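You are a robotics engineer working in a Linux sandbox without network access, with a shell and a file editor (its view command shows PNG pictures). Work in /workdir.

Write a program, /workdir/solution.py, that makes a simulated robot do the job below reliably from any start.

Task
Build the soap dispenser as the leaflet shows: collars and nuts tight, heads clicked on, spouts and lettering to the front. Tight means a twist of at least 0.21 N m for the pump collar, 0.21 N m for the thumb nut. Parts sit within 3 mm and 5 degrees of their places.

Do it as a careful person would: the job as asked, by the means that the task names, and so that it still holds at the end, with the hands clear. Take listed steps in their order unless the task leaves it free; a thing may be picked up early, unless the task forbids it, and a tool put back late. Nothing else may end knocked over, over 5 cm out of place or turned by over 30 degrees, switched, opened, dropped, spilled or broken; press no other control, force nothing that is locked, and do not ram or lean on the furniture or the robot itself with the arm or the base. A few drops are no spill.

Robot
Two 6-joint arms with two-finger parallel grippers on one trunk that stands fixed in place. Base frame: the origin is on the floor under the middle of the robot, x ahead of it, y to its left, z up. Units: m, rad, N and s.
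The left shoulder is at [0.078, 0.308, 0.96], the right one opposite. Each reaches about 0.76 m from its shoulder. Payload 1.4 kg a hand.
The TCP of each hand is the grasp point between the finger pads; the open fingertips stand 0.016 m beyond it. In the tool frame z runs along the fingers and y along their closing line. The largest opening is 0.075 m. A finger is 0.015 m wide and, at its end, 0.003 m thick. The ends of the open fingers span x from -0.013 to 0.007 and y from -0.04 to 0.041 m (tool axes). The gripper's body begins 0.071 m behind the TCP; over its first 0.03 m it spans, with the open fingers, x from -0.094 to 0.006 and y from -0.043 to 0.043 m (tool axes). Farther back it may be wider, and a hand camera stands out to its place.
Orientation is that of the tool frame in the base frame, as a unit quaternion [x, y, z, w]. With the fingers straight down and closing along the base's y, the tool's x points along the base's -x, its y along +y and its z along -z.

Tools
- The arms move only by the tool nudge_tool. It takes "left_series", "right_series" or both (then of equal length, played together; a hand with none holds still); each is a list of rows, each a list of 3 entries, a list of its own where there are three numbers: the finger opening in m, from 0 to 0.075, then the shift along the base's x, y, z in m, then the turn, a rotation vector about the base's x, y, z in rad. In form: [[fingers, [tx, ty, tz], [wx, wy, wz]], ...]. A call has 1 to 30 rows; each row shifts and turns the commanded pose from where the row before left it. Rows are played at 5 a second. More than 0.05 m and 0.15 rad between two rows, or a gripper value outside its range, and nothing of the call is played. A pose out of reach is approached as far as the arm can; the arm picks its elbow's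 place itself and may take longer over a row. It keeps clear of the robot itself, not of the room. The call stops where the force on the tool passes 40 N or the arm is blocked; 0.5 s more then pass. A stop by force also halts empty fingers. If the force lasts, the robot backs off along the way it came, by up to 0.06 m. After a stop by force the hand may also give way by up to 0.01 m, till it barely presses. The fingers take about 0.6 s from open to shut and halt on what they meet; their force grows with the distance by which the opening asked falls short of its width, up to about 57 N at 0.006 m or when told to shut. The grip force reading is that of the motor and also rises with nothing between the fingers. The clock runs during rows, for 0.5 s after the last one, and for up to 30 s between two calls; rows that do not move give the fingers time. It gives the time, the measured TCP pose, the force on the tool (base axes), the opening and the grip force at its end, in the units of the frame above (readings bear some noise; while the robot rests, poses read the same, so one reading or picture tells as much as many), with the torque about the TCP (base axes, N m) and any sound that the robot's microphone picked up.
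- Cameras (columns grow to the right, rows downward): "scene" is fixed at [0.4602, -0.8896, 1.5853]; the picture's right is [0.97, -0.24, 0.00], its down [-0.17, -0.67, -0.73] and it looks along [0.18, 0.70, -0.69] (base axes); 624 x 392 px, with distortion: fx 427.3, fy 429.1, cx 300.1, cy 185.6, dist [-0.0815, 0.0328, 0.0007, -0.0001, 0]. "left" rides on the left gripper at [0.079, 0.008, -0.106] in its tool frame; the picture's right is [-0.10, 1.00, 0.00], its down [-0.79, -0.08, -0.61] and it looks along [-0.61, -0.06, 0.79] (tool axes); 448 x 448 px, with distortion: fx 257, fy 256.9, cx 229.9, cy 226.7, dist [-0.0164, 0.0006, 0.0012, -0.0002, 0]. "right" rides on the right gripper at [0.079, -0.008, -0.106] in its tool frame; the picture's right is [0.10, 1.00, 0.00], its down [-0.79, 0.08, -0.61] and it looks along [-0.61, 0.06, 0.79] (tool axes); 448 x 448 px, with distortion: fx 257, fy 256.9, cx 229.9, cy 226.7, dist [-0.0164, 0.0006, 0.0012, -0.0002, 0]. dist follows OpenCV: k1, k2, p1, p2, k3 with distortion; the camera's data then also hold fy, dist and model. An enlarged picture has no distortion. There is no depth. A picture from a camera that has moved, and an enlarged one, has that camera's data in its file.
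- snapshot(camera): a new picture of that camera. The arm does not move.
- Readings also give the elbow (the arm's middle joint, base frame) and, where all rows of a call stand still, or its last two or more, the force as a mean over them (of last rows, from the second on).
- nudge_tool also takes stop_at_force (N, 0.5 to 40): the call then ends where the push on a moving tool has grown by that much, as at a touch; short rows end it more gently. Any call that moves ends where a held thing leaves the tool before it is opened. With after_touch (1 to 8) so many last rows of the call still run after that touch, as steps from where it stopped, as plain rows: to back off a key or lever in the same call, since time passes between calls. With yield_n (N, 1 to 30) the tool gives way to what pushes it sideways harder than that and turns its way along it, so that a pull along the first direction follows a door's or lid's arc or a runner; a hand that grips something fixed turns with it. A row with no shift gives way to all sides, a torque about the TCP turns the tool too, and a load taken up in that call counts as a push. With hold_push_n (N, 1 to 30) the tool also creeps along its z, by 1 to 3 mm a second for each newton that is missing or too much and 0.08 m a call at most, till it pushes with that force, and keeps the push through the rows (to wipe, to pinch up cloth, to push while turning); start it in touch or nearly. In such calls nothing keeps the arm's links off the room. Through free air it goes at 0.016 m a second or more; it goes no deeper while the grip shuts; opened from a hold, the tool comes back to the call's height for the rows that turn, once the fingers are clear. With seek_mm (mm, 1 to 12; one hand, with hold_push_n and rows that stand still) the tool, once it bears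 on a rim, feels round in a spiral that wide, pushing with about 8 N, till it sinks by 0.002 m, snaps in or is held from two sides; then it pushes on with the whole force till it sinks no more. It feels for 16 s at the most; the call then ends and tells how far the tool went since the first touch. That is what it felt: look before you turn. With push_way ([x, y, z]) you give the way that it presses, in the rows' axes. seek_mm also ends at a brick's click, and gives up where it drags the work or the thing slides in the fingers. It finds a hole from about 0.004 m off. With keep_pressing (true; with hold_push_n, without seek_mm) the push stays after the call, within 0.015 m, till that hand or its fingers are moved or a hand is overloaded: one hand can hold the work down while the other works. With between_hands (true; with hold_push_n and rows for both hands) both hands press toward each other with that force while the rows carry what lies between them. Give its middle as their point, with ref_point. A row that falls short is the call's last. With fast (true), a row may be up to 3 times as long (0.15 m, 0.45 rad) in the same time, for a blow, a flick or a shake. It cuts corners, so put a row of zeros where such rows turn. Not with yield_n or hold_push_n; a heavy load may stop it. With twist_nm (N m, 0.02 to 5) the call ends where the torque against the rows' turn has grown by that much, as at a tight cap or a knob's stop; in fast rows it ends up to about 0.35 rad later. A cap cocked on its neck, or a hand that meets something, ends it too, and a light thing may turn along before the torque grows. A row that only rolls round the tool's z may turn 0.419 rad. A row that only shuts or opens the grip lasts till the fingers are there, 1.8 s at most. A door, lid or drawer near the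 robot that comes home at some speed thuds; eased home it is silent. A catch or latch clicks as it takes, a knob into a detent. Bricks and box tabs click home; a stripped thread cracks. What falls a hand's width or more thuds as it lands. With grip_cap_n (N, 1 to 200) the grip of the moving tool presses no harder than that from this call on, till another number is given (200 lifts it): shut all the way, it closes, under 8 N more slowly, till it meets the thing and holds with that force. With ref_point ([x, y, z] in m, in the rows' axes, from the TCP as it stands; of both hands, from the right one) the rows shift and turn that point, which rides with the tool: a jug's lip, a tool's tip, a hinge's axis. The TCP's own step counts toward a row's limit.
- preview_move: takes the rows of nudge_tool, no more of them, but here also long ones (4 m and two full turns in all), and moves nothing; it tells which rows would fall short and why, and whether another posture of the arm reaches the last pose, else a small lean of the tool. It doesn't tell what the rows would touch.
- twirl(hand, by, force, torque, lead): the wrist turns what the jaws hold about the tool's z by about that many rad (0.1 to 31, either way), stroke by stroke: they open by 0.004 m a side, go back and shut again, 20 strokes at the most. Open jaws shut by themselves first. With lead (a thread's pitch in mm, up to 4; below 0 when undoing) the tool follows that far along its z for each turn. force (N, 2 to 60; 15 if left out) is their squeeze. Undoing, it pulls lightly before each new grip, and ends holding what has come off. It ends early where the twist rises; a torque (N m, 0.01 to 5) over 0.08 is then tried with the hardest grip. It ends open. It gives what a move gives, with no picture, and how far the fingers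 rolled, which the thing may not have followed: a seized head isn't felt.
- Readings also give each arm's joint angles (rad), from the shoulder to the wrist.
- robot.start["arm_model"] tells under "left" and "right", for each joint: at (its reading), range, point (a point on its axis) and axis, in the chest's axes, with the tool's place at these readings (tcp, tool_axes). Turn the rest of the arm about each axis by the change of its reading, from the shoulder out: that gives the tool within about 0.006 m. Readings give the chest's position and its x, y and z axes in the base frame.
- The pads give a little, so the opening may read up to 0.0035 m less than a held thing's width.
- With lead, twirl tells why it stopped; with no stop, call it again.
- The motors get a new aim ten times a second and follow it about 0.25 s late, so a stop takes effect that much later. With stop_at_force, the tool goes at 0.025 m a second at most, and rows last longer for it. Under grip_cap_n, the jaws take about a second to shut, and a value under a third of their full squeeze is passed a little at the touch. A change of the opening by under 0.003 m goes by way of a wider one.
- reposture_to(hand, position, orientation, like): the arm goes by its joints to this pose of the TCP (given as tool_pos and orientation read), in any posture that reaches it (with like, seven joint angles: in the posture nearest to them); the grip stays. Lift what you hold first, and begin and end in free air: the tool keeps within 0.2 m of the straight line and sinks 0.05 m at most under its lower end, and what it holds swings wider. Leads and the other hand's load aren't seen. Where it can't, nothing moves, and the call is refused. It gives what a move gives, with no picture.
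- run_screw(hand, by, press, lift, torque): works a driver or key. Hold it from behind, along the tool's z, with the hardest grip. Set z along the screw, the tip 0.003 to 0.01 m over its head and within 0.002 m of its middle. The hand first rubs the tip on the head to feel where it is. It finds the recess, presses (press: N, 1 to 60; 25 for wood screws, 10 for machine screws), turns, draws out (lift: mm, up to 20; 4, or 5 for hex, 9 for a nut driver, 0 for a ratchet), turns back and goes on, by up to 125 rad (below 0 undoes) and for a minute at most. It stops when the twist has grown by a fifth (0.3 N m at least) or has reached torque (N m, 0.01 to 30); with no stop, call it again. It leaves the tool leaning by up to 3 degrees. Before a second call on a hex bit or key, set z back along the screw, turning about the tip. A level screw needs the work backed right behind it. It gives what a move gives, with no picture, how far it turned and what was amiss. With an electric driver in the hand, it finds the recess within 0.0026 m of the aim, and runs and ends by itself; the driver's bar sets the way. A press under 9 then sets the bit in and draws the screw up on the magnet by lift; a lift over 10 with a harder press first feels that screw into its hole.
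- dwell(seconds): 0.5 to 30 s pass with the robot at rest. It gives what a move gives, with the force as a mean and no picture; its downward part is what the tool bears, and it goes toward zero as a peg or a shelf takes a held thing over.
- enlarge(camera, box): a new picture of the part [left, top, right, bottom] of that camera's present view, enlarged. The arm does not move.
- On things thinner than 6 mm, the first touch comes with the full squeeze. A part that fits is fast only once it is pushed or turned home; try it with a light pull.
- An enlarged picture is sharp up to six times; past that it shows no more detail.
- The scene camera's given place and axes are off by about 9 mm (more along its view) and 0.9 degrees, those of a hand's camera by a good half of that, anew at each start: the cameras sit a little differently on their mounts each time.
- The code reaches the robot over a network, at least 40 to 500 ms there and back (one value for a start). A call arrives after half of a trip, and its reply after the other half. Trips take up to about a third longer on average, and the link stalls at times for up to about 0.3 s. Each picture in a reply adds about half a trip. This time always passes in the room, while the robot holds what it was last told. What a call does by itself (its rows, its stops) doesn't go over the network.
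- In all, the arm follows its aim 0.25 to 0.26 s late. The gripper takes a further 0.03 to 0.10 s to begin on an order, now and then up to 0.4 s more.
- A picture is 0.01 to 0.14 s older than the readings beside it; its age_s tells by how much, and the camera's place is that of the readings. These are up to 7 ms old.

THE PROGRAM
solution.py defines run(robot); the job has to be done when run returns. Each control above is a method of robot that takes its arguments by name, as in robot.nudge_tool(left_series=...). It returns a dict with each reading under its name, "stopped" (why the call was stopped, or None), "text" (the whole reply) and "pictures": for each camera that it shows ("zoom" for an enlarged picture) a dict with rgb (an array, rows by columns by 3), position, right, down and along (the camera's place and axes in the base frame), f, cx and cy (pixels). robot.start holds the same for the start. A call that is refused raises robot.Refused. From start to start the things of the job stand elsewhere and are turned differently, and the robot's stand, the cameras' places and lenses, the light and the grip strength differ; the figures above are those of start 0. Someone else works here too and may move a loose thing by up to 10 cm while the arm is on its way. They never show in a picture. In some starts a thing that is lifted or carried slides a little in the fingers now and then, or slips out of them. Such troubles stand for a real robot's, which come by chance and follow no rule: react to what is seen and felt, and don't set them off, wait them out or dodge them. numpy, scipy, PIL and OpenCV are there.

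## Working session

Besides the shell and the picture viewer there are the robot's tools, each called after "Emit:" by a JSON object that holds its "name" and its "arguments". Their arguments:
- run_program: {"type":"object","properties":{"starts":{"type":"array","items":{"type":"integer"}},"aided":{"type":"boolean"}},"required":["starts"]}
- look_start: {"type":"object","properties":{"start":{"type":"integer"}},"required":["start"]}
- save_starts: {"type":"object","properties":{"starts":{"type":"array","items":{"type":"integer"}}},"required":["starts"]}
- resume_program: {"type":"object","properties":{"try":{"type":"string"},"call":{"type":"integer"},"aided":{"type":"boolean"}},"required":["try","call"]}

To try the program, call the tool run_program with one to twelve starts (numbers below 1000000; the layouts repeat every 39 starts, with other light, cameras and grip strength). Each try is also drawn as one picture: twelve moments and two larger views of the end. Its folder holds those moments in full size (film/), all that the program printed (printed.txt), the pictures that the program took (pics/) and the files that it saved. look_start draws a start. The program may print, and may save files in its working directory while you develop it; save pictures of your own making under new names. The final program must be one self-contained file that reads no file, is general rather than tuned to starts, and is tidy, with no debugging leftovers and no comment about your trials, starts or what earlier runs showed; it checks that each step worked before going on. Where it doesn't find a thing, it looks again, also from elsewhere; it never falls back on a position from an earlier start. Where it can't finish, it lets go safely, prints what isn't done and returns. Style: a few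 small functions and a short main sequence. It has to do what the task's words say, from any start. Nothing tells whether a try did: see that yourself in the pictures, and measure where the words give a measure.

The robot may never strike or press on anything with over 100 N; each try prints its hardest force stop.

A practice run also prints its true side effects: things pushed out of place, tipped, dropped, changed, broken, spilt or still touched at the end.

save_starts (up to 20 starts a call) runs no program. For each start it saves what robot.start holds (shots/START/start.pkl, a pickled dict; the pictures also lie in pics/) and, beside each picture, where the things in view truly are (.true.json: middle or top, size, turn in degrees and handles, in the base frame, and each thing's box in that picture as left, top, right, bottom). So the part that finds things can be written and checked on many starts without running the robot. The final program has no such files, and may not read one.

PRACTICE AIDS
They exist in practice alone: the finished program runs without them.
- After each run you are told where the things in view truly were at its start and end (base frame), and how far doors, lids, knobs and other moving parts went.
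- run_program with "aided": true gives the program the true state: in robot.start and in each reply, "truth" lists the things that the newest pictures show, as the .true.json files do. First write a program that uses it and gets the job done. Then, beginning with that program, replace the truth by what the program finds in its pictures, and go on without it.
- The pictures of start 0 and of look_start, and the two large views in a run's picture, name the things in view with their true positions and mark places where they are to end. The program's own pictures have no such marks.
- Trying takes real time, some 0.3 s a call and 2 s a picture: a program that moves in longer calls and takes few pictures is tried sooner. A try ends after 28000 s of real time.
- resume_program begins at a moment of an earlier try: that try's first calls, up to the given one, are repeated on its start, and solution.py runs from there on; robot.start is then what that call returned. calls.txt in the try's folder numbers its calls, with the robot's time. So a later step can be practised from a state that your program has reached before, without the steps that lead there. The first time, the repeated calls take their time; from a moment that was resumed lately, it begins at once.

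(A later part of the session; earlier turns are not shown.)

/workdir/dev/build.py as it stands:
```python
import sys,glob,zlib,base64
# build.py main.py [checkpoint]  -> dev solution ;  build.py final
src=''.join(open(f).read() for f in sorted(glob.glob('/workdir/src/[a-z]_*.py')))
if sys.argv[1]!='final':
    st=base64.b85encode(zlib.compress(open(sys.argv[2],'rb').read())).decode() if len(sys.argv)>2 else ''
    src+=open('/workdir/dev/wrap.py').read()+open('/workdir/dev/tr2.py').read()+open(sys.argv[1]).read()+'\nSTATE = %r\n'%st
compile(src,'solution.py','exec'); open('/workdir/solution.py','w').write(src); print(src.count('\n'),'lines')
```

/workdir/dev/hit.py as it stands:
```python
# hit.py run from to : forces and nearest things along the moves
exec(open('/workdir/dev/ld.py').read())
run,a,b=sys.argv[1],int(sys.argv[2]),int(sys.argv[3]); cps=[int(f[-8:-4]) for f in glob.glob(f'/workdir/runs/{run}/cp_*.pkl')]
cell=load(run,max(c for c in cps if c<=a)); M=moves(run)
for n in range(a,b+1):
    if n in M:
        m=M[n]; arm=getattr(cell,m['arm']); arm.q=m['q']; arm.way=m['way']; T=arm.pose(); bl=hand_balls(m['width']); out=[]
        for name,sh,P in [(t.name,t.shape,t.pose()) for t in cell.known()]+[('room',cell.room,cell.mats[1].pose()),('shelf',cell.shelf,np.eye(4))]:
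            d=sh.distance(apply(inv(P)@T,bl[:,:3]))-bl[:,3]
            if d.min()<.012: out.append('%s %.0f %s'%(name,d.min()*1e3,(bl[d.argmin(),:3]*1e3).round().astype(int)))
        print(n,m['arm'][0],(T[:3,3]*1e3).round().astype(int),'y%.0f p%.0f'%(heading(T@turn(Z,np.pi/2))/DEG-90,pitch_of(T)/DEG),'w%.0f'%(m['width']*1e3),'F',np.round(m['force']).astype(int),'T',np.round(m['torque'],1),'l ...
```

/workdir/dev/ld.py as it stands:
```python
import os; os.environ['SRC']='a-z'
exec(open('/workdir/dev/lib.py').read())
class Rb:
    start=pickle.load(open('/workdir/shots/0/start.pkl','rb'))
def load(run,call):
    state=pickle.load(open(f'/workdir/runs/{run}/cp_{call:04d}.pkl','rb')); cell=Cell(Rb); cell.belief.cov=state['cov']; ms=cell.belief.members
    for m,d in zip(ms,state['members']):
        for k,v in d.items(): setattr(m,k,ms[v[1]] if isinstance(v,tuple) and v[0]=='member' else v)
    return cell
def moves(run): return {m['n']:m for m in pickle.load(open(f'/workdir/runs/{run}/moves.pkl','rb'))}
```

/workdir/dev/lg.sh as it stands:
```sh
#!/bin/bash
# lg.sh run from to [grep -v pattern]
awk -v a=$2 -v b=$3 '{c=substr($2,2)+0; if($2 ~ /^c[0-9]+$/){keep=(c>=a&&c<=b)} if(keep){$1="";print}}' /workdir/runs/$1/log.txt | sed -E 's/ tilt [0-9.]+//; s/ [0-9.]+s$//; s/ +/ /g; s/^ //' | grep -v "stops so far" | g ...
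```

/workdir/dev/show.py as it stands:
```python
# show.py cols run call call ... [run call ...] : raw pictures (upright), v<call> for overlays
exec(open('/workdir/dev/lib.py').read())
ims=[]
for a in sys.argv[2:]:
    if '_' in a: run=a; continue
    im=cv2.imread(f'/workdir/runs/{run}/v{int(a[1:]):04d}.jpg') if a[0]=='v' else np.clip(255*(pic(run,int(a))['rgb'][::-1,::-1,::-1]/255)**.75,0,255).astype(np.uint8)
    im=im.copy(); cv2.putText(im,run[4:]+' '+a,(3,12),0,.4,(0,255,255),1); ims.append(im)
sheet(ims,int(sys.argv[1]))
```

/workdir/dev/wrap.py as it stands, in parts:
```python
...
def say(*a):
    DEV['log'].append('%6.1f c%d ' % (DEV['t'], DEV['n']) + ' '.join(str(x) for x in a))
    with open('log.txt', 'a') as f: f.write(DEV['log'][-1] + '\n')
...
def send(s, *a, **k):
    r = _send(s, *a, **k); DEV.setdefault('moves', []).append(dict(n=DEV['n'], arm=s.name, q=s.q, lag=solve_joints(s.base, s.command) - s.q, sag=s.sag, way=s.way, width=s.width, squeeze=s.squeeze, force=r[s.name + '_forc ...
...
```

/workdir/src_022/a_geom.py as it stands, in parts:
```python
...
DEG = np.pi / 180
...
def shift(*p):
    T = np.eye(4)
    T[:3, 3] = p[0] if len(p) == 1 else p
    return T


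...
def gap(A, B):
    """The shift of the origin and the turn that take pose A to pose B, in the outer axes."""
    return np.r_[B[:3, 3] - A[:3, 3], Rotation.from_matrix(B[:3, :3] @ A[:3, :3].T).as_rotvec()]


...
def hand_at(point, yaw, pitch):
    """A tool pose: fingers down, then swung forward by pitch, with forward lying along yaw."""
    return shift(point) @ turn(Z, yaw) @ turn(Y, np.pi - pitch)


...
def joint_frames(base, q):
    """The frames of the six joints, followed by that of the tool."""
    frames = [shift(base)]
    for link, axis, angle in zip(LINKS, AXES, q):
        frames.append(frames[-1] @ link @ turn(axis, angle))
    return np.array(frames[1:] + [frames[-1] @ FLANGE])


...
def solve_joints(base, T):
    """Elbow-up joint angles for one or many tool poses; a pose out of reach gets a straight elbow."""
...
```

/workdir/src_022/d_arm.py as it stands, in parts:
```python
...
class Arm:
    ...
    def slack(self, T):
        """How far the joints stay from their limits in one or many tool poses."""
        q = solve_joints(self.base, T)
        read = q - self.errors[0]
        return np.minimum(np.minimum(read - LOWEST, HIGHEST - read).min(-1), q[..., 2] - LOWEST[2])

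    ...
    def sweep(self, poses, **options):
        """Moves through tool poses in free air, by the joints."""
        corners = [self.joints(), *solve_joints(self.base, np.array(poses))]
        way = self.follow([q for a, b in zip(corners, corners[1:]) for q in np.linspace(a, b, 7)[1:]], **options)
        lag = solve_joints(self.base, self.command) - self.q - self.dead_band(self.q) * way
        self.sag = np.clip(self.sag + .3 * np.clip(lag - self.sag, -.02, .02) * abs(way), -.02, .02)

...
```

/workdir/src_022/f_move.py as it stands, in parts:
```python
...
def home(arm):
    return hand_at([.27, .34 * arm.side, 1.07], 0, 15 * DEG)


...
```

View /workdir/dev/v.png

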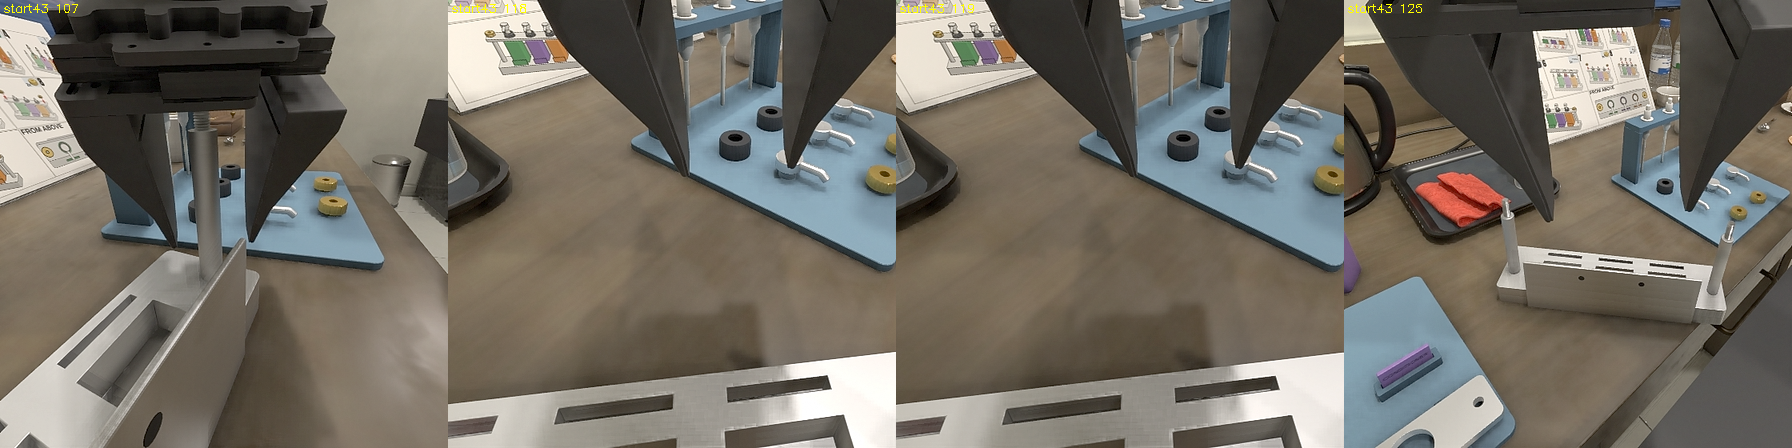

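```bash
cd /workdir; dev/lg.sh 022_start41 575 600 'stops|grip [0-9]' 210 | head -40; grep -n 'purple refill' runs/022_start54/log.txt | cut -c1-190 | head; for d in runs/022_*; do echo $d; grep -E "FAILED.*lost sight" $d/log.txt | head -3| cut -c1-100; done; n=$(grep -E "discover r collar 1 sc" runs/022_start41/log.txt | tail -1 | awk '{print substr($2,2)}'); python3 dev/show.py 3 022_start41 v$n $((n-2)) $((n-1)) || python3 dev/show.py 3 022_start41 v$n
```

```text
c576 trim 2 (0.80 -0.21 -0.40 | 0.09 -1.21 0.15) -> (0.22 0.28 -0.48 | 0.17 -1.05 0.16)
c577 fit r orange refill OK sc 0.46 tint 0.91 n 166 sur 4.9 moved (-0.13 0.20 -0.35 | -0.05 0.09 -0.03) truth [-3.9 3.5 0.3]
c577 fit r insert 3 OK sc 0.35 tint 1.00 n 118 sur 0.4 moved (-0.06 -0.04 0.04 | -0.00 0.01 -0.00) truth [-4.2 3.2 0.7]
c577 SEAT insert 3 True (0.3 0.9 40.3 | 0.2 0.4 0.0) sd [0.5 0.4 0.4] true [ 419. -147. 876.] yaw -66
c577 trim 0 (-0.03 -0.18 -0.83 | 0.05 -1.06 -0.01)
c581 sink 9.8 4 True 4 moved (-0.76 -0.89 -10.40 | -0.72 1.47 -0.20) F [-2.8, -1.6, -0.5] T [-0.02, 0.01, -0.03]
c581 push_home
c587 sink 5.4 2 False 5 moved (1.49 -0.76 -0.51 | 0.14 0.04 -0.08) F [-4.6, -1.2, 4.7] T [-0.05, -0.01, 0.0]
c588 fit l orange refill OK sc 0.41 tint 0.94 n 100 sur 0.2 moved (-0.14 0.39 -0.08 | -0.01 0.03 0.06) truth [-5. 3.8 0.4]
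c588 fit l insert 3 BAD sc 0.27 tint 1.00 n 23 sur 2.2 moved (0.00 0.00 0.00 | 0.00 0.00 0.00) truth [-4.6 3.2 -0.8]
c589 fit r orange refill OK sc 0.45 tint 0.85 n 122 sur 8.6 moved (0.47 0.01 -0.67 | 0.08 0.02 -0.05) truth [-4.5 3.7 0.1]
c589 fit r insert 3 OK sc 0.29 tint 0.86 n 60 sur 0.1 moved (-0.08 -0.06 -0.16 | -0.03 0.04 0.02) truth [-4.2 4. -0.8]
c589 SEAT insert 3 True (0.5 0.5 0.1 | 0.1 0.3 -0.1) sd [2.4 1.4 0.6] true [ 419. -148. 837.] yaw -66
c589 let_go right
c594 fit r orange refill OK sc 0.44 tint 0.78 n 131 sur 4.0 moved (-1.24 0.51 -0.78 | -0.01 0.14 -0.13) truth [-3.5 4.1 0.1]
c594 fit r insert 3 OK sc 0.39 tint 1.00 n 126 sur 0.4 moved (0.01 -0.06 0.25 | -0.07 0.27 -0.01) truth [-3.9 4.2 0.3]
c594 SEAT insert 3 True (0.1 -0.0 0.2 | -0.1 0.3 -0.0) sd [0.5 0.5 0.6] true [ 418. -148. 836.] yaw -66
c594 CHECKPOINT insert 3
c594 plan collar 1 right w31 z11 yaw -1 pitch 30 slack 0.86 -> yaw 41 pitch 29 slack 1.00 final
c594 pick right collar 1
c596 fit r collar 1 BAD sc 0.03 tint 0.00 n 336 sur 1.6 moved (0.00 0.00 0.00 | 0.00 0.00 0.00) truth [ -2.4 -68.1 0.5]
c597 fit r collar 1 BAD sc 0.04 tint 0.00 n 283 sur 6.5 moved (0.00 0.00 0.00 | 0.00 0.00 0.00) truth [ -2.4 -68.1 0.5]
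c597 TROUBLE in pick lost sight of the collar 1
c597 FAILED collar 1 : lost sight of the collar 1
c597 recover
c597 withdraw left
c599 withdraw right
60: 128.3 c60  discover l purple refill none   0.3s
64: 145.9 c64  discover l purple refill sc 0.45 tint 1.00 n 110 sur 0.8 (299.7 459.7 749.4 | -0.1 0.2 -0.1) truth [ 5.4 -3.5  0. ] tilt 0 5.8s
67: 160.6 c66  discover l purple refill sc 0.54 tint 1.00 n 211 sur 4.1 (298.8 462.1 749.2 | 0.4 0.7 0.1) truth [ 5.4 -1.1  0. ] tilt 0 4.9s
runs/022_start41
 996.7 c597 FAILED collar 1 : lost sight of the collar 1
runs/022_start42
1401.0 c827 FAILED collar 1 : lost sight of the collar 1
runs/022_start43
 296.9 c119 FAILED make_room : lost sight of the bracket
runs/022_start46
1052.0 c616 FAILED insert 3 : lost sight of the insert 3
runs/022_start49
runs/022_start54Traceback (most recent call last):
  File "/workdir/dev/show.py", line 6, in <module>
    im=cv2.imread(f'/workdir/runs/{run}/v{int(a[1:]):04d}.jpg') if a[0]=='v' else np.clip(255*(pic(run,int(a))['rgb'][::-1,::-1,::-1]/255)**.75,0,255).astype(np.uint8)
                                                                                               ~~~^^^^^^^^^^^^
  File "<string>", line 48, in pic
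  File "<string>", line 46, in picfile
ValueError: 601 is not in list
```

View /workdir/dev/v.png

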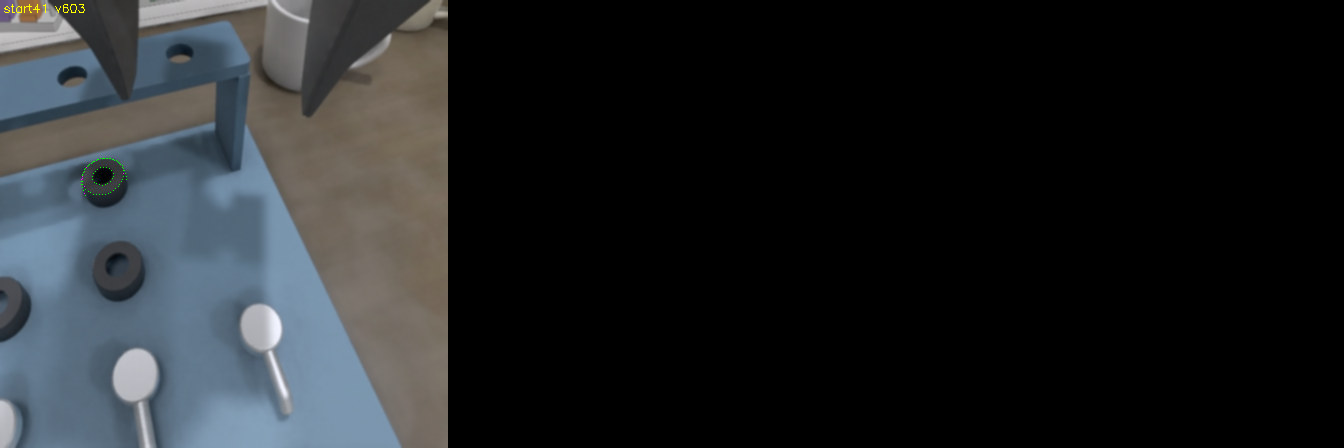

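```bash
cd /workdir; dev/lg.sh 022_start46 920 945 'stops|grip [0-9]' 200 | head -30; python3 dev/hit.py 022_start46 930 936;  dev/lg.sh 022_start43 1530 1556 'stops|grip [0-9]' 200 | head -30; python3 dev/hit.py 022_start43 1537 1543; dev/lg.sh 022_start46 610 626 'stops|grip [0-9]' 200 | head -30
```

```text
c921 stroke right 21 miss (0.77 -0.88 -0.08 | 0.05 -0.19 -0.67) F [-5.8, -5.0, 0.6] T [0.03, 0.02, 0.09]
c925 fit r orange refill OK sc 0.53 tint 0.86 n 86 sur 1.4 moved (1.16 1.06 -0.14 | 0.12 -0.15 -0.07) truth [-5.4 -7.4 0.5]
c925 fit r insert 3 OK sc 0.41 tint 1.00 n 76 sur 1.3 moved (0.45 -0.20 0.40 | 0.03 -0.18 -0.07) truth [-5.5 -7.6 1.4]
c925 fit r collar 3 OK sc 0.46 tint 1.00 n 215 sur 1.2 moved (0.10 0.02 -0.02 | 0.02 0.07 -0.01) truth [-5.3 -7. 1. ]
c925 SEAT collar 3 True (0.0 0.0 3.5 | 0.0 0.0 -0.0) sd [0.1 0.1 0.3] true [421. -52. 878.] yaw -121
c925 trim 0 (0.62 -0.08 -0.18 | 0.39 -0.33 -0.11)
c927 stroke right 21 miss (0.65 -1.41 -0.57 | -0.26 -0.24 -0.43) F [-4.2, -5.6, -0.4] T [0.08, 0.05, 0.1]
c931 fit r orange refill OK sc 0.63 tint 0.83 n 64 sur 0.6 moved (0.41 1.01 -0.10 | 0.10 -0.05 -0.08) truth [-5.4 -7.3 0.5]
c931 fit r insert 3 OK sc 0.41 tint 1.00 n 81 sur 1.4 moved (0.48 -0.22 0.41 | -0.01 -0.19 -0.01) truth [-5.5 -7.5 1.4]
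c931 fit r collar 3 OK sc 0.46 tint 1.00 n 213 sur 1.8 moved (0.11 -0.02 0.14 | 0.02 0.04 -0.01) truth [-5.4 -6.9 1.4]
c931 SEAT collar 3 True (0.0 0.0 1.9 | 0.0 0.0 -0.0) sd [0.1 0.1 0.3] true [421. -52. 876.] yaw 42
c931 trim 0 (0.34 0.45 -0.69 | 0.26 -0.32 -0.25)
c933 stroke right 21 miss (-2.33 8.22 -2.00 | 1.78 0.65 -0.02) F [-5.3, -6.8, 1.2] T [0.08, 0.03, 0.07]
c934 STOPPED stopped in row 1 (right hand): the held thing left the tool; the commanded pose is now the measured one
c934 > stopped in row 1 (right hand): the held thing left the tool; the commanded pose is now the measured one
c934 TROUBLE in screw_down the right arm was stopped: stopped in row 1 (right hand): the held thing left the tool; the commanded pose is now the measured one
c934 FAILED collar 3 : the right arm was stopped: stopped in row 1 (right hand): the held thing left the tool; the commanded pose is now the measured one
c934 recover
c934 withdraw left
c936 withdraw right
c940 screw_down collar 3
c943 fit r collar 3 OK sc 0.36 tint 1.00 n 347 sur 1.8 moved (2.59 0.02 0.08 | 0.08 -0.16 -2.60) truth [-3.4 -7.4 2.4]
c945 fit r collar 3 OK sc 0.37 tint 1.00 n 327 sur 1.3 moved (-0.43 0.93 0.17 | 0.13 0.04 0.46) truth [-3.6 -6.7 2.4]
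930 r [419 -62 890] y-226 p15 w45 F [-8 -3 -1] T [ 0.1 -0.  -0.1] lag [-8 16 -5  3 -8 10] orange refill 9 [ 5 24 14]; insert 3 9 [-3 24 13]
932 r [419 -62 890] y-226 p15 w31 F [-7 -3  0] T [ 0. -0. -0.] lag [-7 15 -2  1 -8  7] orange refill 2 [-3 17 13]; insert 3 2 [-3 17 13]
933 r [417 -64 889] y-66 p17 w14 F [-5 -7  1] T [0.1 0.  0.1] lag [ 12  29  -6  -5  22 -18] orange refill -4 [ 5 -9 14]; insert 3 -2 [ 5 -9  6]
935 l [ 268  341 1066] y0 p14 w45 F [-3  0 -2] T [-0.   0.1  0.1] lag [ -8 -10   3 -10   2  -3] 
936 l [ 269  341 1067] y0 p15 w57 F [-2 -1 -2] T [-0.   0.1  0.1] lag [ -7 -11   4  -8   0  -4] 
c1531 fit l lock bar OK sc 0.69 tint 0.83 n 824 sur 2.0 moved (3.92 -1.54 0.36 | 0.18 0.12 -0.16) truth [ 9.7 -3.6 -0.3]
c1533 fit l lock bar OK sc 0.67 tint 0.88 n 914 sur 0.7 moved (0.75 0.03 -0.15 | 0.06 0.01 0.06) truth [10.3 -3.7 -0.4]
c1539 trim 6 (7.05 1.47 -5.86 | 1.00 -0.27 -0.20) -> (2.77 -0.11 -0.25 | 1.86 1.58 -0.27)
c1541 STOPPED stopped in row 5 (left hand): the held thing left the tool; the commanded pose is now the measured one
c1541 > stopped in row 5 (left hand): the held thing left the tool; the commanded pose is now the measured one
c1541 TROUBLE in pick the left arm was stopped: stopped in row 5 (left hand): the held thing left the tool; the commanded pose is now the measured one
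c1541 FAILED lock bar : the left arm was stopped: stopped in row 5 (left hand): the held thing left the tool; the commanded pose is now the measured one
c1541 recover
c1541 withdraw left
c1542 withdraw right
c1547 discover r lock bar sc 0.61 tint 0.89 n 324 sur 6.1 (303.1 322.8 765.5 | 0.2 0.6 -0.4) truth [13. -2.9 -0.5]
c1547 plan lock bar left w46 z6 yaw 89 pitch 15 slack 0.46 -> yaw -85 pitch 15 slack 0.50 final
c1547 pick left lock bar
c1550 fit l lock bar OK sc 0.70 tint 0.80 n 807 sur 0.4 moved (-0.40 -0.01 0.22 | 0.18 -0.03 0.04) truth [10.3 -3.5 -0.3]
c1552 fit l lock bar OK sc 0.67 tint 0.84 n 922 sur 0.7 moved (0.37 0.81 -0.07 | 0.06 -0.01 0.17) truth [10.6 -2.8 -0.4]
1537 l [312 318 782] y90 p13 w72 F [ 4 -1 -2] T [0. 0. 0.] lag [ -7  17   9 -28   6   5] left mat 7 [ 5 38 14]; lock bar 10 [ 5 38 14]
1538 l [308 318 781] y-270 p13 w72 F [ 2 -1 -2] T [ 0. -0.  0.] lag [ -8  12   4 -34   2   2] left mat 7 [  5 -38  14]; lock bar 11 [ -3 -38  13]
1539 l [311 318 781] y89 p14 w72 F [ 3  0 -1] T [ 0. -0. -0.] lag [-10  15   7 -25   5   8] left mat 5 [ 5 38 14]; lock bar 11 [ 5 38 14]
1540 l [311 318 781] y89 p13 w46 F [ 1 -1  1] T [0.2 0.  0. ] lag [-12  15   8 -26   7  10] left mat -2 [-3 24 13]; lock bar -2 [-3 24 13]
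1542 l [307 320 805] y90 p14 w0 F [-1  0  3] T [-0.   0.1 -0. ] lag [ -4  11   9 -11  -1   4] 
1543 r [ 269 -340 1070] y0 p15 w45 F [-3  1 -5] T [-0.   0.1 -0.1] lag [ 5 -1 -8 -2  1 -7] 
c610 fit r purple refill OK sc 0.37 tint 1.00 n 115 sur 3.2 moved (-1.04 1.96 0.54 | 0.15 -0.01 0.22) truth [-3.2 -9.1 0.7]
c610 fit r insert 2 OK sc 0.35 tint 1.00 n 104 sur 0.7 moved (-0.08 -0.02 0.37 | -0.06 -0.11 -0.02) truth [-3.1 -8.8 1. ]
c610 SEAT insert 2 True (-0.0 0.0 0.3 | -0.1 -0.1 -0.0) sd [0.5 0.5 0.5] true [429. 16. 836.] yaw -52
c610 CHECKPOINT insert 2
c610 plan insert 3 right w13 z125 yaw -1 pitch 45 slack 1.00 -> yaw 37 pitch 45 slack 0.85 final
c610 pick right insert 3
c612 fit r insert 3 OK sc 0.42 tint 0.96 n 233 sur 2.4 moved (-3.92 -1.59 -1.58 | -0.19 -0.01 0.55) truth [-12.8 -13.9 -0.1]
c614 fit r insert 3 OK sc 0.35 tint 1.00 n 231 sur 1.3 moved (0.82 1.19 -0.27 | -0.01 -0.18 0.54) truth [-12.1 -13. -0.1]
c615 trim 1 (-1.13 1.07 -2.12 | 0.07 -0.36 0.50) -> (0.31 0.13 1.21 | -0.04 -0.81 0.50)
c616 TROUBLE in pick lost sight of the insert 3
c616 FAILED insert 3 : lost sight of the insert 3
c616 recover
c616 withdraw left
c618 withdraw right
c624 discover r insert 3 sc 0.38 tint 0.97 n 70 sur 0.6 (635.2 -360.1 761.9 | -0.3 1.6 -0.8) truth [-16.4 -12.4 -0.1]
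c624 plan insert 3 right w13 z125 yaw -1 pitch 44 slack 0.95 -> yaw 37 pitch 45 slack 0.85 final
c624 pick right insert 3
c626 fit r insert 3 OK sc 0.42 tint 1.00 n 228 sur 1.0 moved (1.48 -1.04 -0.16 | -0.05 -0.82 0.63) truth [-14.1 -13.4 -0.1]
```

```bash
cd /workdir; python3 dev/hit.py 022_start46 613 618; python3 dev/hit.py 022_start46 625 630; grep -h ' stroke ' runs/02[0-2]*/log.txt | sed -E 's/[(),]//g' | awk '{m=sqrt($7^2+$8^2); b=int(m); h[b]++} END{for(i=0;i<12;i++) printf "%d:%d ",i,h[i]; print ""}'; for r in 49 46 43; do echo $r; dev/lg.sh 022_start$r 600 2200 'fit|stops|grip [0-9]' 200 | grep -E 'stroke|TIGHTEN|SEAT (nut|collar)' | grep -B3 -A1 TIGHTEN | sed -E 's/sd \[.*//; s/\| [-0-9. ]+\)//; s/F \[[^]]*\]//' | cut -c1-100| head -48 | tail -32; done
```

```text
613 r [ 626 -361  892] y-0 p45 w39 F [-8  1  1] T [ 0.   0.  -0.1] lag [ -2  21 -20 -19  14  11] right mat 3 [ 5 21 14]; insert 3 7 [ 5 21 14]
615 r [ 625 -360  889] y-0 p45 w39 F [-1  0 -1] T [ 0. -0.  0.] lag [ -2  -3 -18  13   1  -1] right mat -0 [ 5 21 14]; insert 3 8 [ 5 21 14]
616 r [ 620 -360  894] y-0 p44 w0 F [-2  1  1] T [-0.  0. -0.] lag [ -2  11 -14 -21   0  -1] right mat 5 [ 5  2 14]; insert 3 -4 [-3  2 13]
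617 l [ 269  340 1072] y-0 p15 w55 F [2 1 2] T [-0.   0.1 -0. ] lag [  3 -10  12 -12  -1  -1] 
618 l [ 269  340 1072] y-0 p15 w67 F [2 1 1] T [0.  0.1 0. ] lag [  2 -10  12 -12  -1  -1] 
625 r [ 613 -359  936] y-1 p44 w39 F [10 -1  2] T [ 0.   0.1 -0.1] lag [-11 -36  15 -19  19  11] 
627 r [ 629 -361  892] y-0 p45 w39 F [-8  2  0] T [ 0.   0.1 -0. ] lag [ -8  27 -31 -11  10  11] right mat 3 [ 5 21 14]; insert 3 7 [ 5 21 14]
629 r [ 631 -361  891] y-0 p45 w39 F [-3  1 -1] T [-0.  -0.1  0. ] lag [ -3  -3 -11  10   3  -1] right mat 2 [ 5 21 14]; insert 3 7 [ 5 21 14]
630 r [ 631 -361  892] y-0 p45 w12 F [-4  0  0] T [ 0.  -0.1 -0. ] lag [ -2  -4 -10  11   2  -2] right mat 2 [ 5  7 14]; insert 3 -1 [ 5  7 14]
0:18 1:36 2:55 3:30 4:12 5:2 6:2 7:0 8:1 9:0 10:0 11:0 
49
c723 TIGHTEN True 0.1 3 (-0.13 -0.36 0.50   T [-0.05, 0.0, 0.51]
c726 SEAT collar 1 True (0.1 0.1 1.4  
--
c817 stroke right 21 miss (2.54 -1.79 0.67   T [0.0, 0.03, 0.13]
c821 SEAT collar 2 True (-0.1 -0.1 1.7  
c823 stroke right 21 miss (-1.67 4.43 -0.93   T [0.02, -0.04, 0.23]
c832 TIGHTEN True 0.11 6 (1.01 0.10 1.08   T [0.06, 0.15, 0.54]
c835 SEAT collar 2 True (0.0 0.0 0.7  
--
c908 stroke right 21 miss (3.07 -1.22 0.09   T [0.05, 0.03, 0.08]
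c912 SEAT collar 3 True (0.0 0.0 2.0  
c914 stroke right 21 miss (2.21 -2.02 -0.24   T [0.08, -0.01, 0.17]
c922 TIGHTEN True 0.1 5 (0.14 -0.48 0.48   T [-0.01, 0.08, 0.63]
c925 SEAT collar 3 True (0.0 0.0 1.0  
--
c1130 stroke left 21 miss (-2.66 -4.44 0.06   T [-0.01, -0.1, 0.07]
c1134 SEAT nut 1 True (0.0 -0.0 0.9  
c1136 stroke left 21 miss (-2.45 -3.97 0.38   T [0.05, -0.03, 0.08]
c1146 TIGHTEN False 0.08 7 (-1.78 -0.25 0.20   T [-0.18, 0.09, 0.1]
c1150 SEAT nut 1 True (-0.0 -0.0 0.2  
c1152 stroke left 21 miss (0.24 -2.07 2.56   T [0.05, -0.04, 0.16]
c1164 TIGHTEN True 0.08 9 (-0.22 -0.33 0.27   T [-0.25, -0.07, 0.57]
c1167 SEAT nut 1 True (-0.0 -0.0 -0.0  
--
c1257 stroke right 21 miss (1.43 -3.69 0.10   T [0.0, 0.02, 0.06]
c1261 SEAT nut 2 True (-0.0 -0.0 0.7  
c1263 stroke right 21 miss (1.39 -3.52 -0.58   T [0.06, 0.07, 0.06]
c1273 TIGHTEN False 0.09 7 (-0.48 -0.15 -0.12   T [-0.22, -0.07, 0.06]
c1277 SEAT nut 2 True (-0.0 -0.0 -0.0  
c1279 stroke right 21 miss (1.66 -1.74 2.81   T [0.03, 0.06, 0.25]
c1288 TIGHTEN True 0.095 6 (-0.03 -0.14 0.18   T [-0.07, -0.06, 0.56]
c1291 SEAT nut 2 True (0.0 -0.0 -0.4  
46
c760 TIGHTEN True 0.1 6 (-0.09 -1.23 2.67   T [0.07, -0.03, 0.51]
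c763 SEAT collar 1 True (0.0 -0.0 1.3  
--
c838 stroke left 21 miss (-0.24 -0.73 0.26   T [-0.01, -0.02, 0.08]
c842 SEAT collar 2 True (-0.0 -0.0 1.7  
c844 stroke left 21 miss (0.61 -0.26 0.73   T [-0.03, -0.08, 0.14]
c851 TIGHTEN True 0.1 4 (-0.01 -1.21 -0.14   T [-0.02, 0.03, 0.58]
c854 SEAT collar 2 True (0.1 0.0 1.2  
--
c931 SEAT collar 3 True (0.0 0.0 1.9  
c933 stroke right 21 miss (-2.33 8.22 -2.00   T [0.08, 0.03, 0.07]
c953 stroke right 21 miss (2.65 -3.03 1.77   T [0.1, -0.03, 0.21]
c961 TIGHTEN True 0.155 5 (0.91 -1.42 0.80   T [0.0, 0.15, 0.63]
c964 SEAT collar 3 True (0.0 0.0 0.9  
--
c1167 stroke left 21 miss (-0.70 -2.71 1.23   T [0.0, -0.01, 0.12]
c1171 SEAT nut 1 True (0.0 -0.0 1.0  
c1173 stroke left 21 miss (-1.09 -3.23 0.28   T [0.06, 0.0, 0.09]
c1183 TIGHTEN False 0.09 7 (-0.92 -0.75 0.58   T [-0.24, 0.06, 0.11]
c1187 SEAT nut 1 True (0.1 -0.0 0.4  
c1189 stroke left 21 miss (-0.31 -3.18 1.66   T [0.0, -0.06, 0.18]
c1195 TIGHTEN True 0.095 3 (-0.48 -0.93 0.10   T [-0.24, 0.1, 0.5]
c1198 SEAT nut 1 True (0.0 -0.0 0.4  
--
c1289 stroke right 21 miss (2.17 -1.48 0.96   T [0.03, -0.02, 0.08]
c1293 SEAT nut 2 True (-0.0 -0.0 0.7  
c1295 stroke right 21 miss (1.76 -0.80 1.11   T [0.08, 0.05, 0.04]
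c1305 TIGHTEN False 0.08 7 (0.12 -0.71 0.09   T [-0.13, -0.1, 0.13]
c1309 SEAT nut 2 True (-0.0 -0.0 -0.0  
c1311 stroke right 21 miss (0.60 2.76 2.07   T [0.01, -0.05, 0.16]
c1324 TIGHTEN True 0.09 10 (-1.81 -2.71 0.40   T [0.02, -0.06, 0.54]
c1327 SEAT nut 2 True (0.0 -0.0 -0.5  
43
c1219 TIGHTEN True 0.11 4 (0.18 -0.25 0.71   T [0.02, 0.01, 0.61]
c1222 SEAT collar 1 True (0.1 0.2 1.3  
--
c1344 stroke left 21 miss (-0.70 -0.55 1.28   T [-0.05, -0.06, 0.11]
c1348 SEAT collar 2 True (0.0 -0.0 2.0  
c1351 stroke left 21 miss (-4.65 -3.98 1.67   T [-0.02, -0.02, 0.18]
c1358 TIGHTEN True 0.1 4 (0.03 -0.14 2.09   T [0.04, 0.01, 0.53]
c1361 SEAT collar 2 True (0.1 0.1 1.3  
--
c1512 stroke right 21 miss (2.47 -1.01 -0.44   T [0.0, 0.04, 0.11]
c1516 SEAT collar 3 True (0.0 -0.0 2.1  
c1518 stroke right 21 miss (-0.82 2.96 0.81   T [0.04, 0.05, 0.25]
c1524 TIGHTEN True 0.1 3 (0.21 -0.34 1.12   T [0.0, -0.04, 0.51]
c1527 SEAT collar 3 True (-0.1 0.1 0.9  
--
c1721 stroke left 21 miss (-0.87 -2.95 0.40   T [0.03, -0.03, 0.11]
c1725 SEAT nut 1 True (-0.0 0.0 1.1  
c1727 stroke left 21 miss (-0.48 -2.40 0.04   T [0.02, -0.11, 0.09]
c1737 TIGHTEN False 0.1 7 (-0.13 1.04 -0.18   T [-0.13, 0.15, 0.12]
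c1741 SEAT nut 1 True (-0.0 -0.0 0.4  
c1743 stroke left 21 miss (1.38 -0.21 1.82   T [0.02, -0.06, 0.2]
c1752 TIGHTEN True 0.1 6 (2.80 -1.02 0.30   T [-0.1, 0.11, 0.53]
c1755 SEAT nut 1 True (-0.0 -0.0 -0.2  
--
c1862 stroke right 21 miss (0.16 -2.46 -0.31   T [0.07, 0.04, 0.08]
c1866 SEAT nut 2 True (-0.0 -0.0 1.0  
c1871 stroke right 21 miss (0.25 -2.56 -2.23   T [0.02, 0.12, 0.05]
c1881 TIGHTEN False 0.08 7 (-0.08 -0.42 -0.21   T [-0.14, -0.15, 0.06]
c1885 SEAT nut 2 True (-0.0 -0.0 0.3  
c1890 stroke right 21 miss (-0.75 0.05 0.01   T [0.1, 0.01, 0.12]
c1899 TIGHTEN True 0.08 6 (-0.22 -0.23 0.49   T [-0.03, -0.08, 0.56]
c1902 SEAT nut 2 True (-0.0 -0.0 -0.3  
```

```bash
cd /workdir; cat > dev/m8.py <<'E'
def dev_main(cell,state):
    out=[]; arm=cell.left; rb=arm.robot.r
    for a in cell.arms: a.sweep([home(a)])
    def rock(a):
        q,lags=solve_joints(a.base,a.command),[]
        for step in -.08,0:
            a.send([q+step]*3); lags.append(solve_joints(a.base,a.command)-a.q)
        return lags
    for k in range(3):
        l=rock(arm); say('lags',np.array(l)*1e3,'mean',np.mean(l,0)*1e3)
        arm.command=joint_frames(arm.base,solve_joints(arm.base,arm.command)-np.mean(l,0))[-1]
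        arm.sweep([home(arm)@shift(0,.05,.03),home(arm)])
    for k in range(3):
        try: arm.send([arm.q+np.array([.1,.1,-.1,-.1,.1,.1])*s for s in (1,2,3)],stop_at_force=.5)
        except Trouble as e: say(e)
        arm.sweep([home(arm)])
        for k in range(2):
            l=rock(arm); say('lags',np.array(l)*1e3,'mean',np.mean(l,0)*1e3)
            arm.command=joint_frames(arm.base,solve_joints(arm.base,arm.command)-np.mean(l,0))[-1]
    for y,z,yaw,pitch in itertools.product((-.12,-.05,.05,.15,.3,.45),(.78,.85),(-75,-35,0,45,90),(15,38)):
        T=hand_at([.36,y,z],yaw*DEG,pitch*DEG)
        if arm.slack(T)<0: continue
        d=gap(arm.command,T); rows=[[.05,d[:3].tolist(),d[3:].tolist()]]+[[.05,[-.01,0,0],[0,0,0]]]*22
        try: out.append((y,z,yaw,pitch,rb.preview_move(left_series=rows)['text']))
        except Exception as e: out.append((y,z,yaw,pitch,repr(e)))
    pickle.dump(out,open('prev.pkl','wb'))
E
python3 dev/build.py dev/m8.py
```

```text
2158 lines
```

Emit:
{"name": "run_program", "arguments": {"starts": [43]}}

```text
start 43: the program ran to its end; ended at 88 s after 128 calls; force stops 0; side effects: none; picture: runs/023_start43/film.png
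truly, at the start (base frame, m): dispenser bracket middle [0.413, 0.017, 0.818], turned 80.0 degrees; shampoo plate middle [0.378, 0.325, 0.773], turned -90.0 degrees; shampoo refill middle [0.294, 0.134, 0.812], turned 28.0 degrees; pump insert middle [0.495, -0.223, 0.831], turned -90.0 degrees; conditioner plate middle [0.378, 0.235, 0.773], turned -90.0 degrees; conditioner refill middle [0.564, 0.261, 0.812], turned 61.0 degrees; pump insert middle [0.495, -0.285, 0.831], turned -90.0 degrees; body wash plate middle [0.378, 0.415, 0.773], turned -90.0 degrees; body wash refill middle [0.276, 0.528, 0.812], turned -97.0 degrees; pump insert middle [0.495, -0.347, 0.831], turned -90.0 degrees; lock bar middle [0.303, 0.325, 0.77], turned -90.0 degrees; pump collar middle [0.428, -0.215, 0.766], turned -90.0 degrees; pump head middle [0.357, -0.215, 0.768], turned -90.0 degrees; pump collar middle [0.428, -0.285, 0.766], turned -90.0 degrees; pump head middle [0.357, -0.285, 0.768], turned -90.0 degrees; pump collar middle [0.428, -0.355, 0.766], turned -90.0 degrees
truly, at the end (base frame, m): dispenser bracket middle [0.413, 0.017, 0.818], turned 80.0 degrees; shampoo plate middle [0.378, 0.325, 0.773], turned -90.0 degrees; shampoo refill middle [0.294, 0.134, 0.812], turned 28.0 degrees; pump insert middle [0.495, -0.223, 0.831], turned -90.0 degrees; conditioner plate middle [0.378, 0.235, 0.773], turned -90.0 degrees; conditioner refill middle [0.564, 0.261, 0.812], turned 61.0 degrees; pump insert middle [0.495, -0.285, 0.831], turned -90.0 degrees; body wash plate middle [0.378, 0.415, 0.773], turned -90.0 degrees; body wash refill middle [0.276, 0.528, 0.812], turned -97.0 degrees; pump insert middle [0.495, -0.347, 0.831], turned -90.0 degrees; lock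 bar middle [0.303, 0.325, 0.77], turned -90.0 degrees; pump collar middle [0.428, -0.215, 0.766], turned -90.0 degrees; pump head middle [0.357, -0.215, 0.768], turned -90.0 degrees; pump collar middle [0.428, -0.285, 0.766], turned -90.0 degrees; pump head middle [0.357, -0.285, 0.768], turned -90.0 degrees; pump collar middle [0.428, -0.355, 0.766], turned -90.0 degrees
t 56 calls 29 real 105
```

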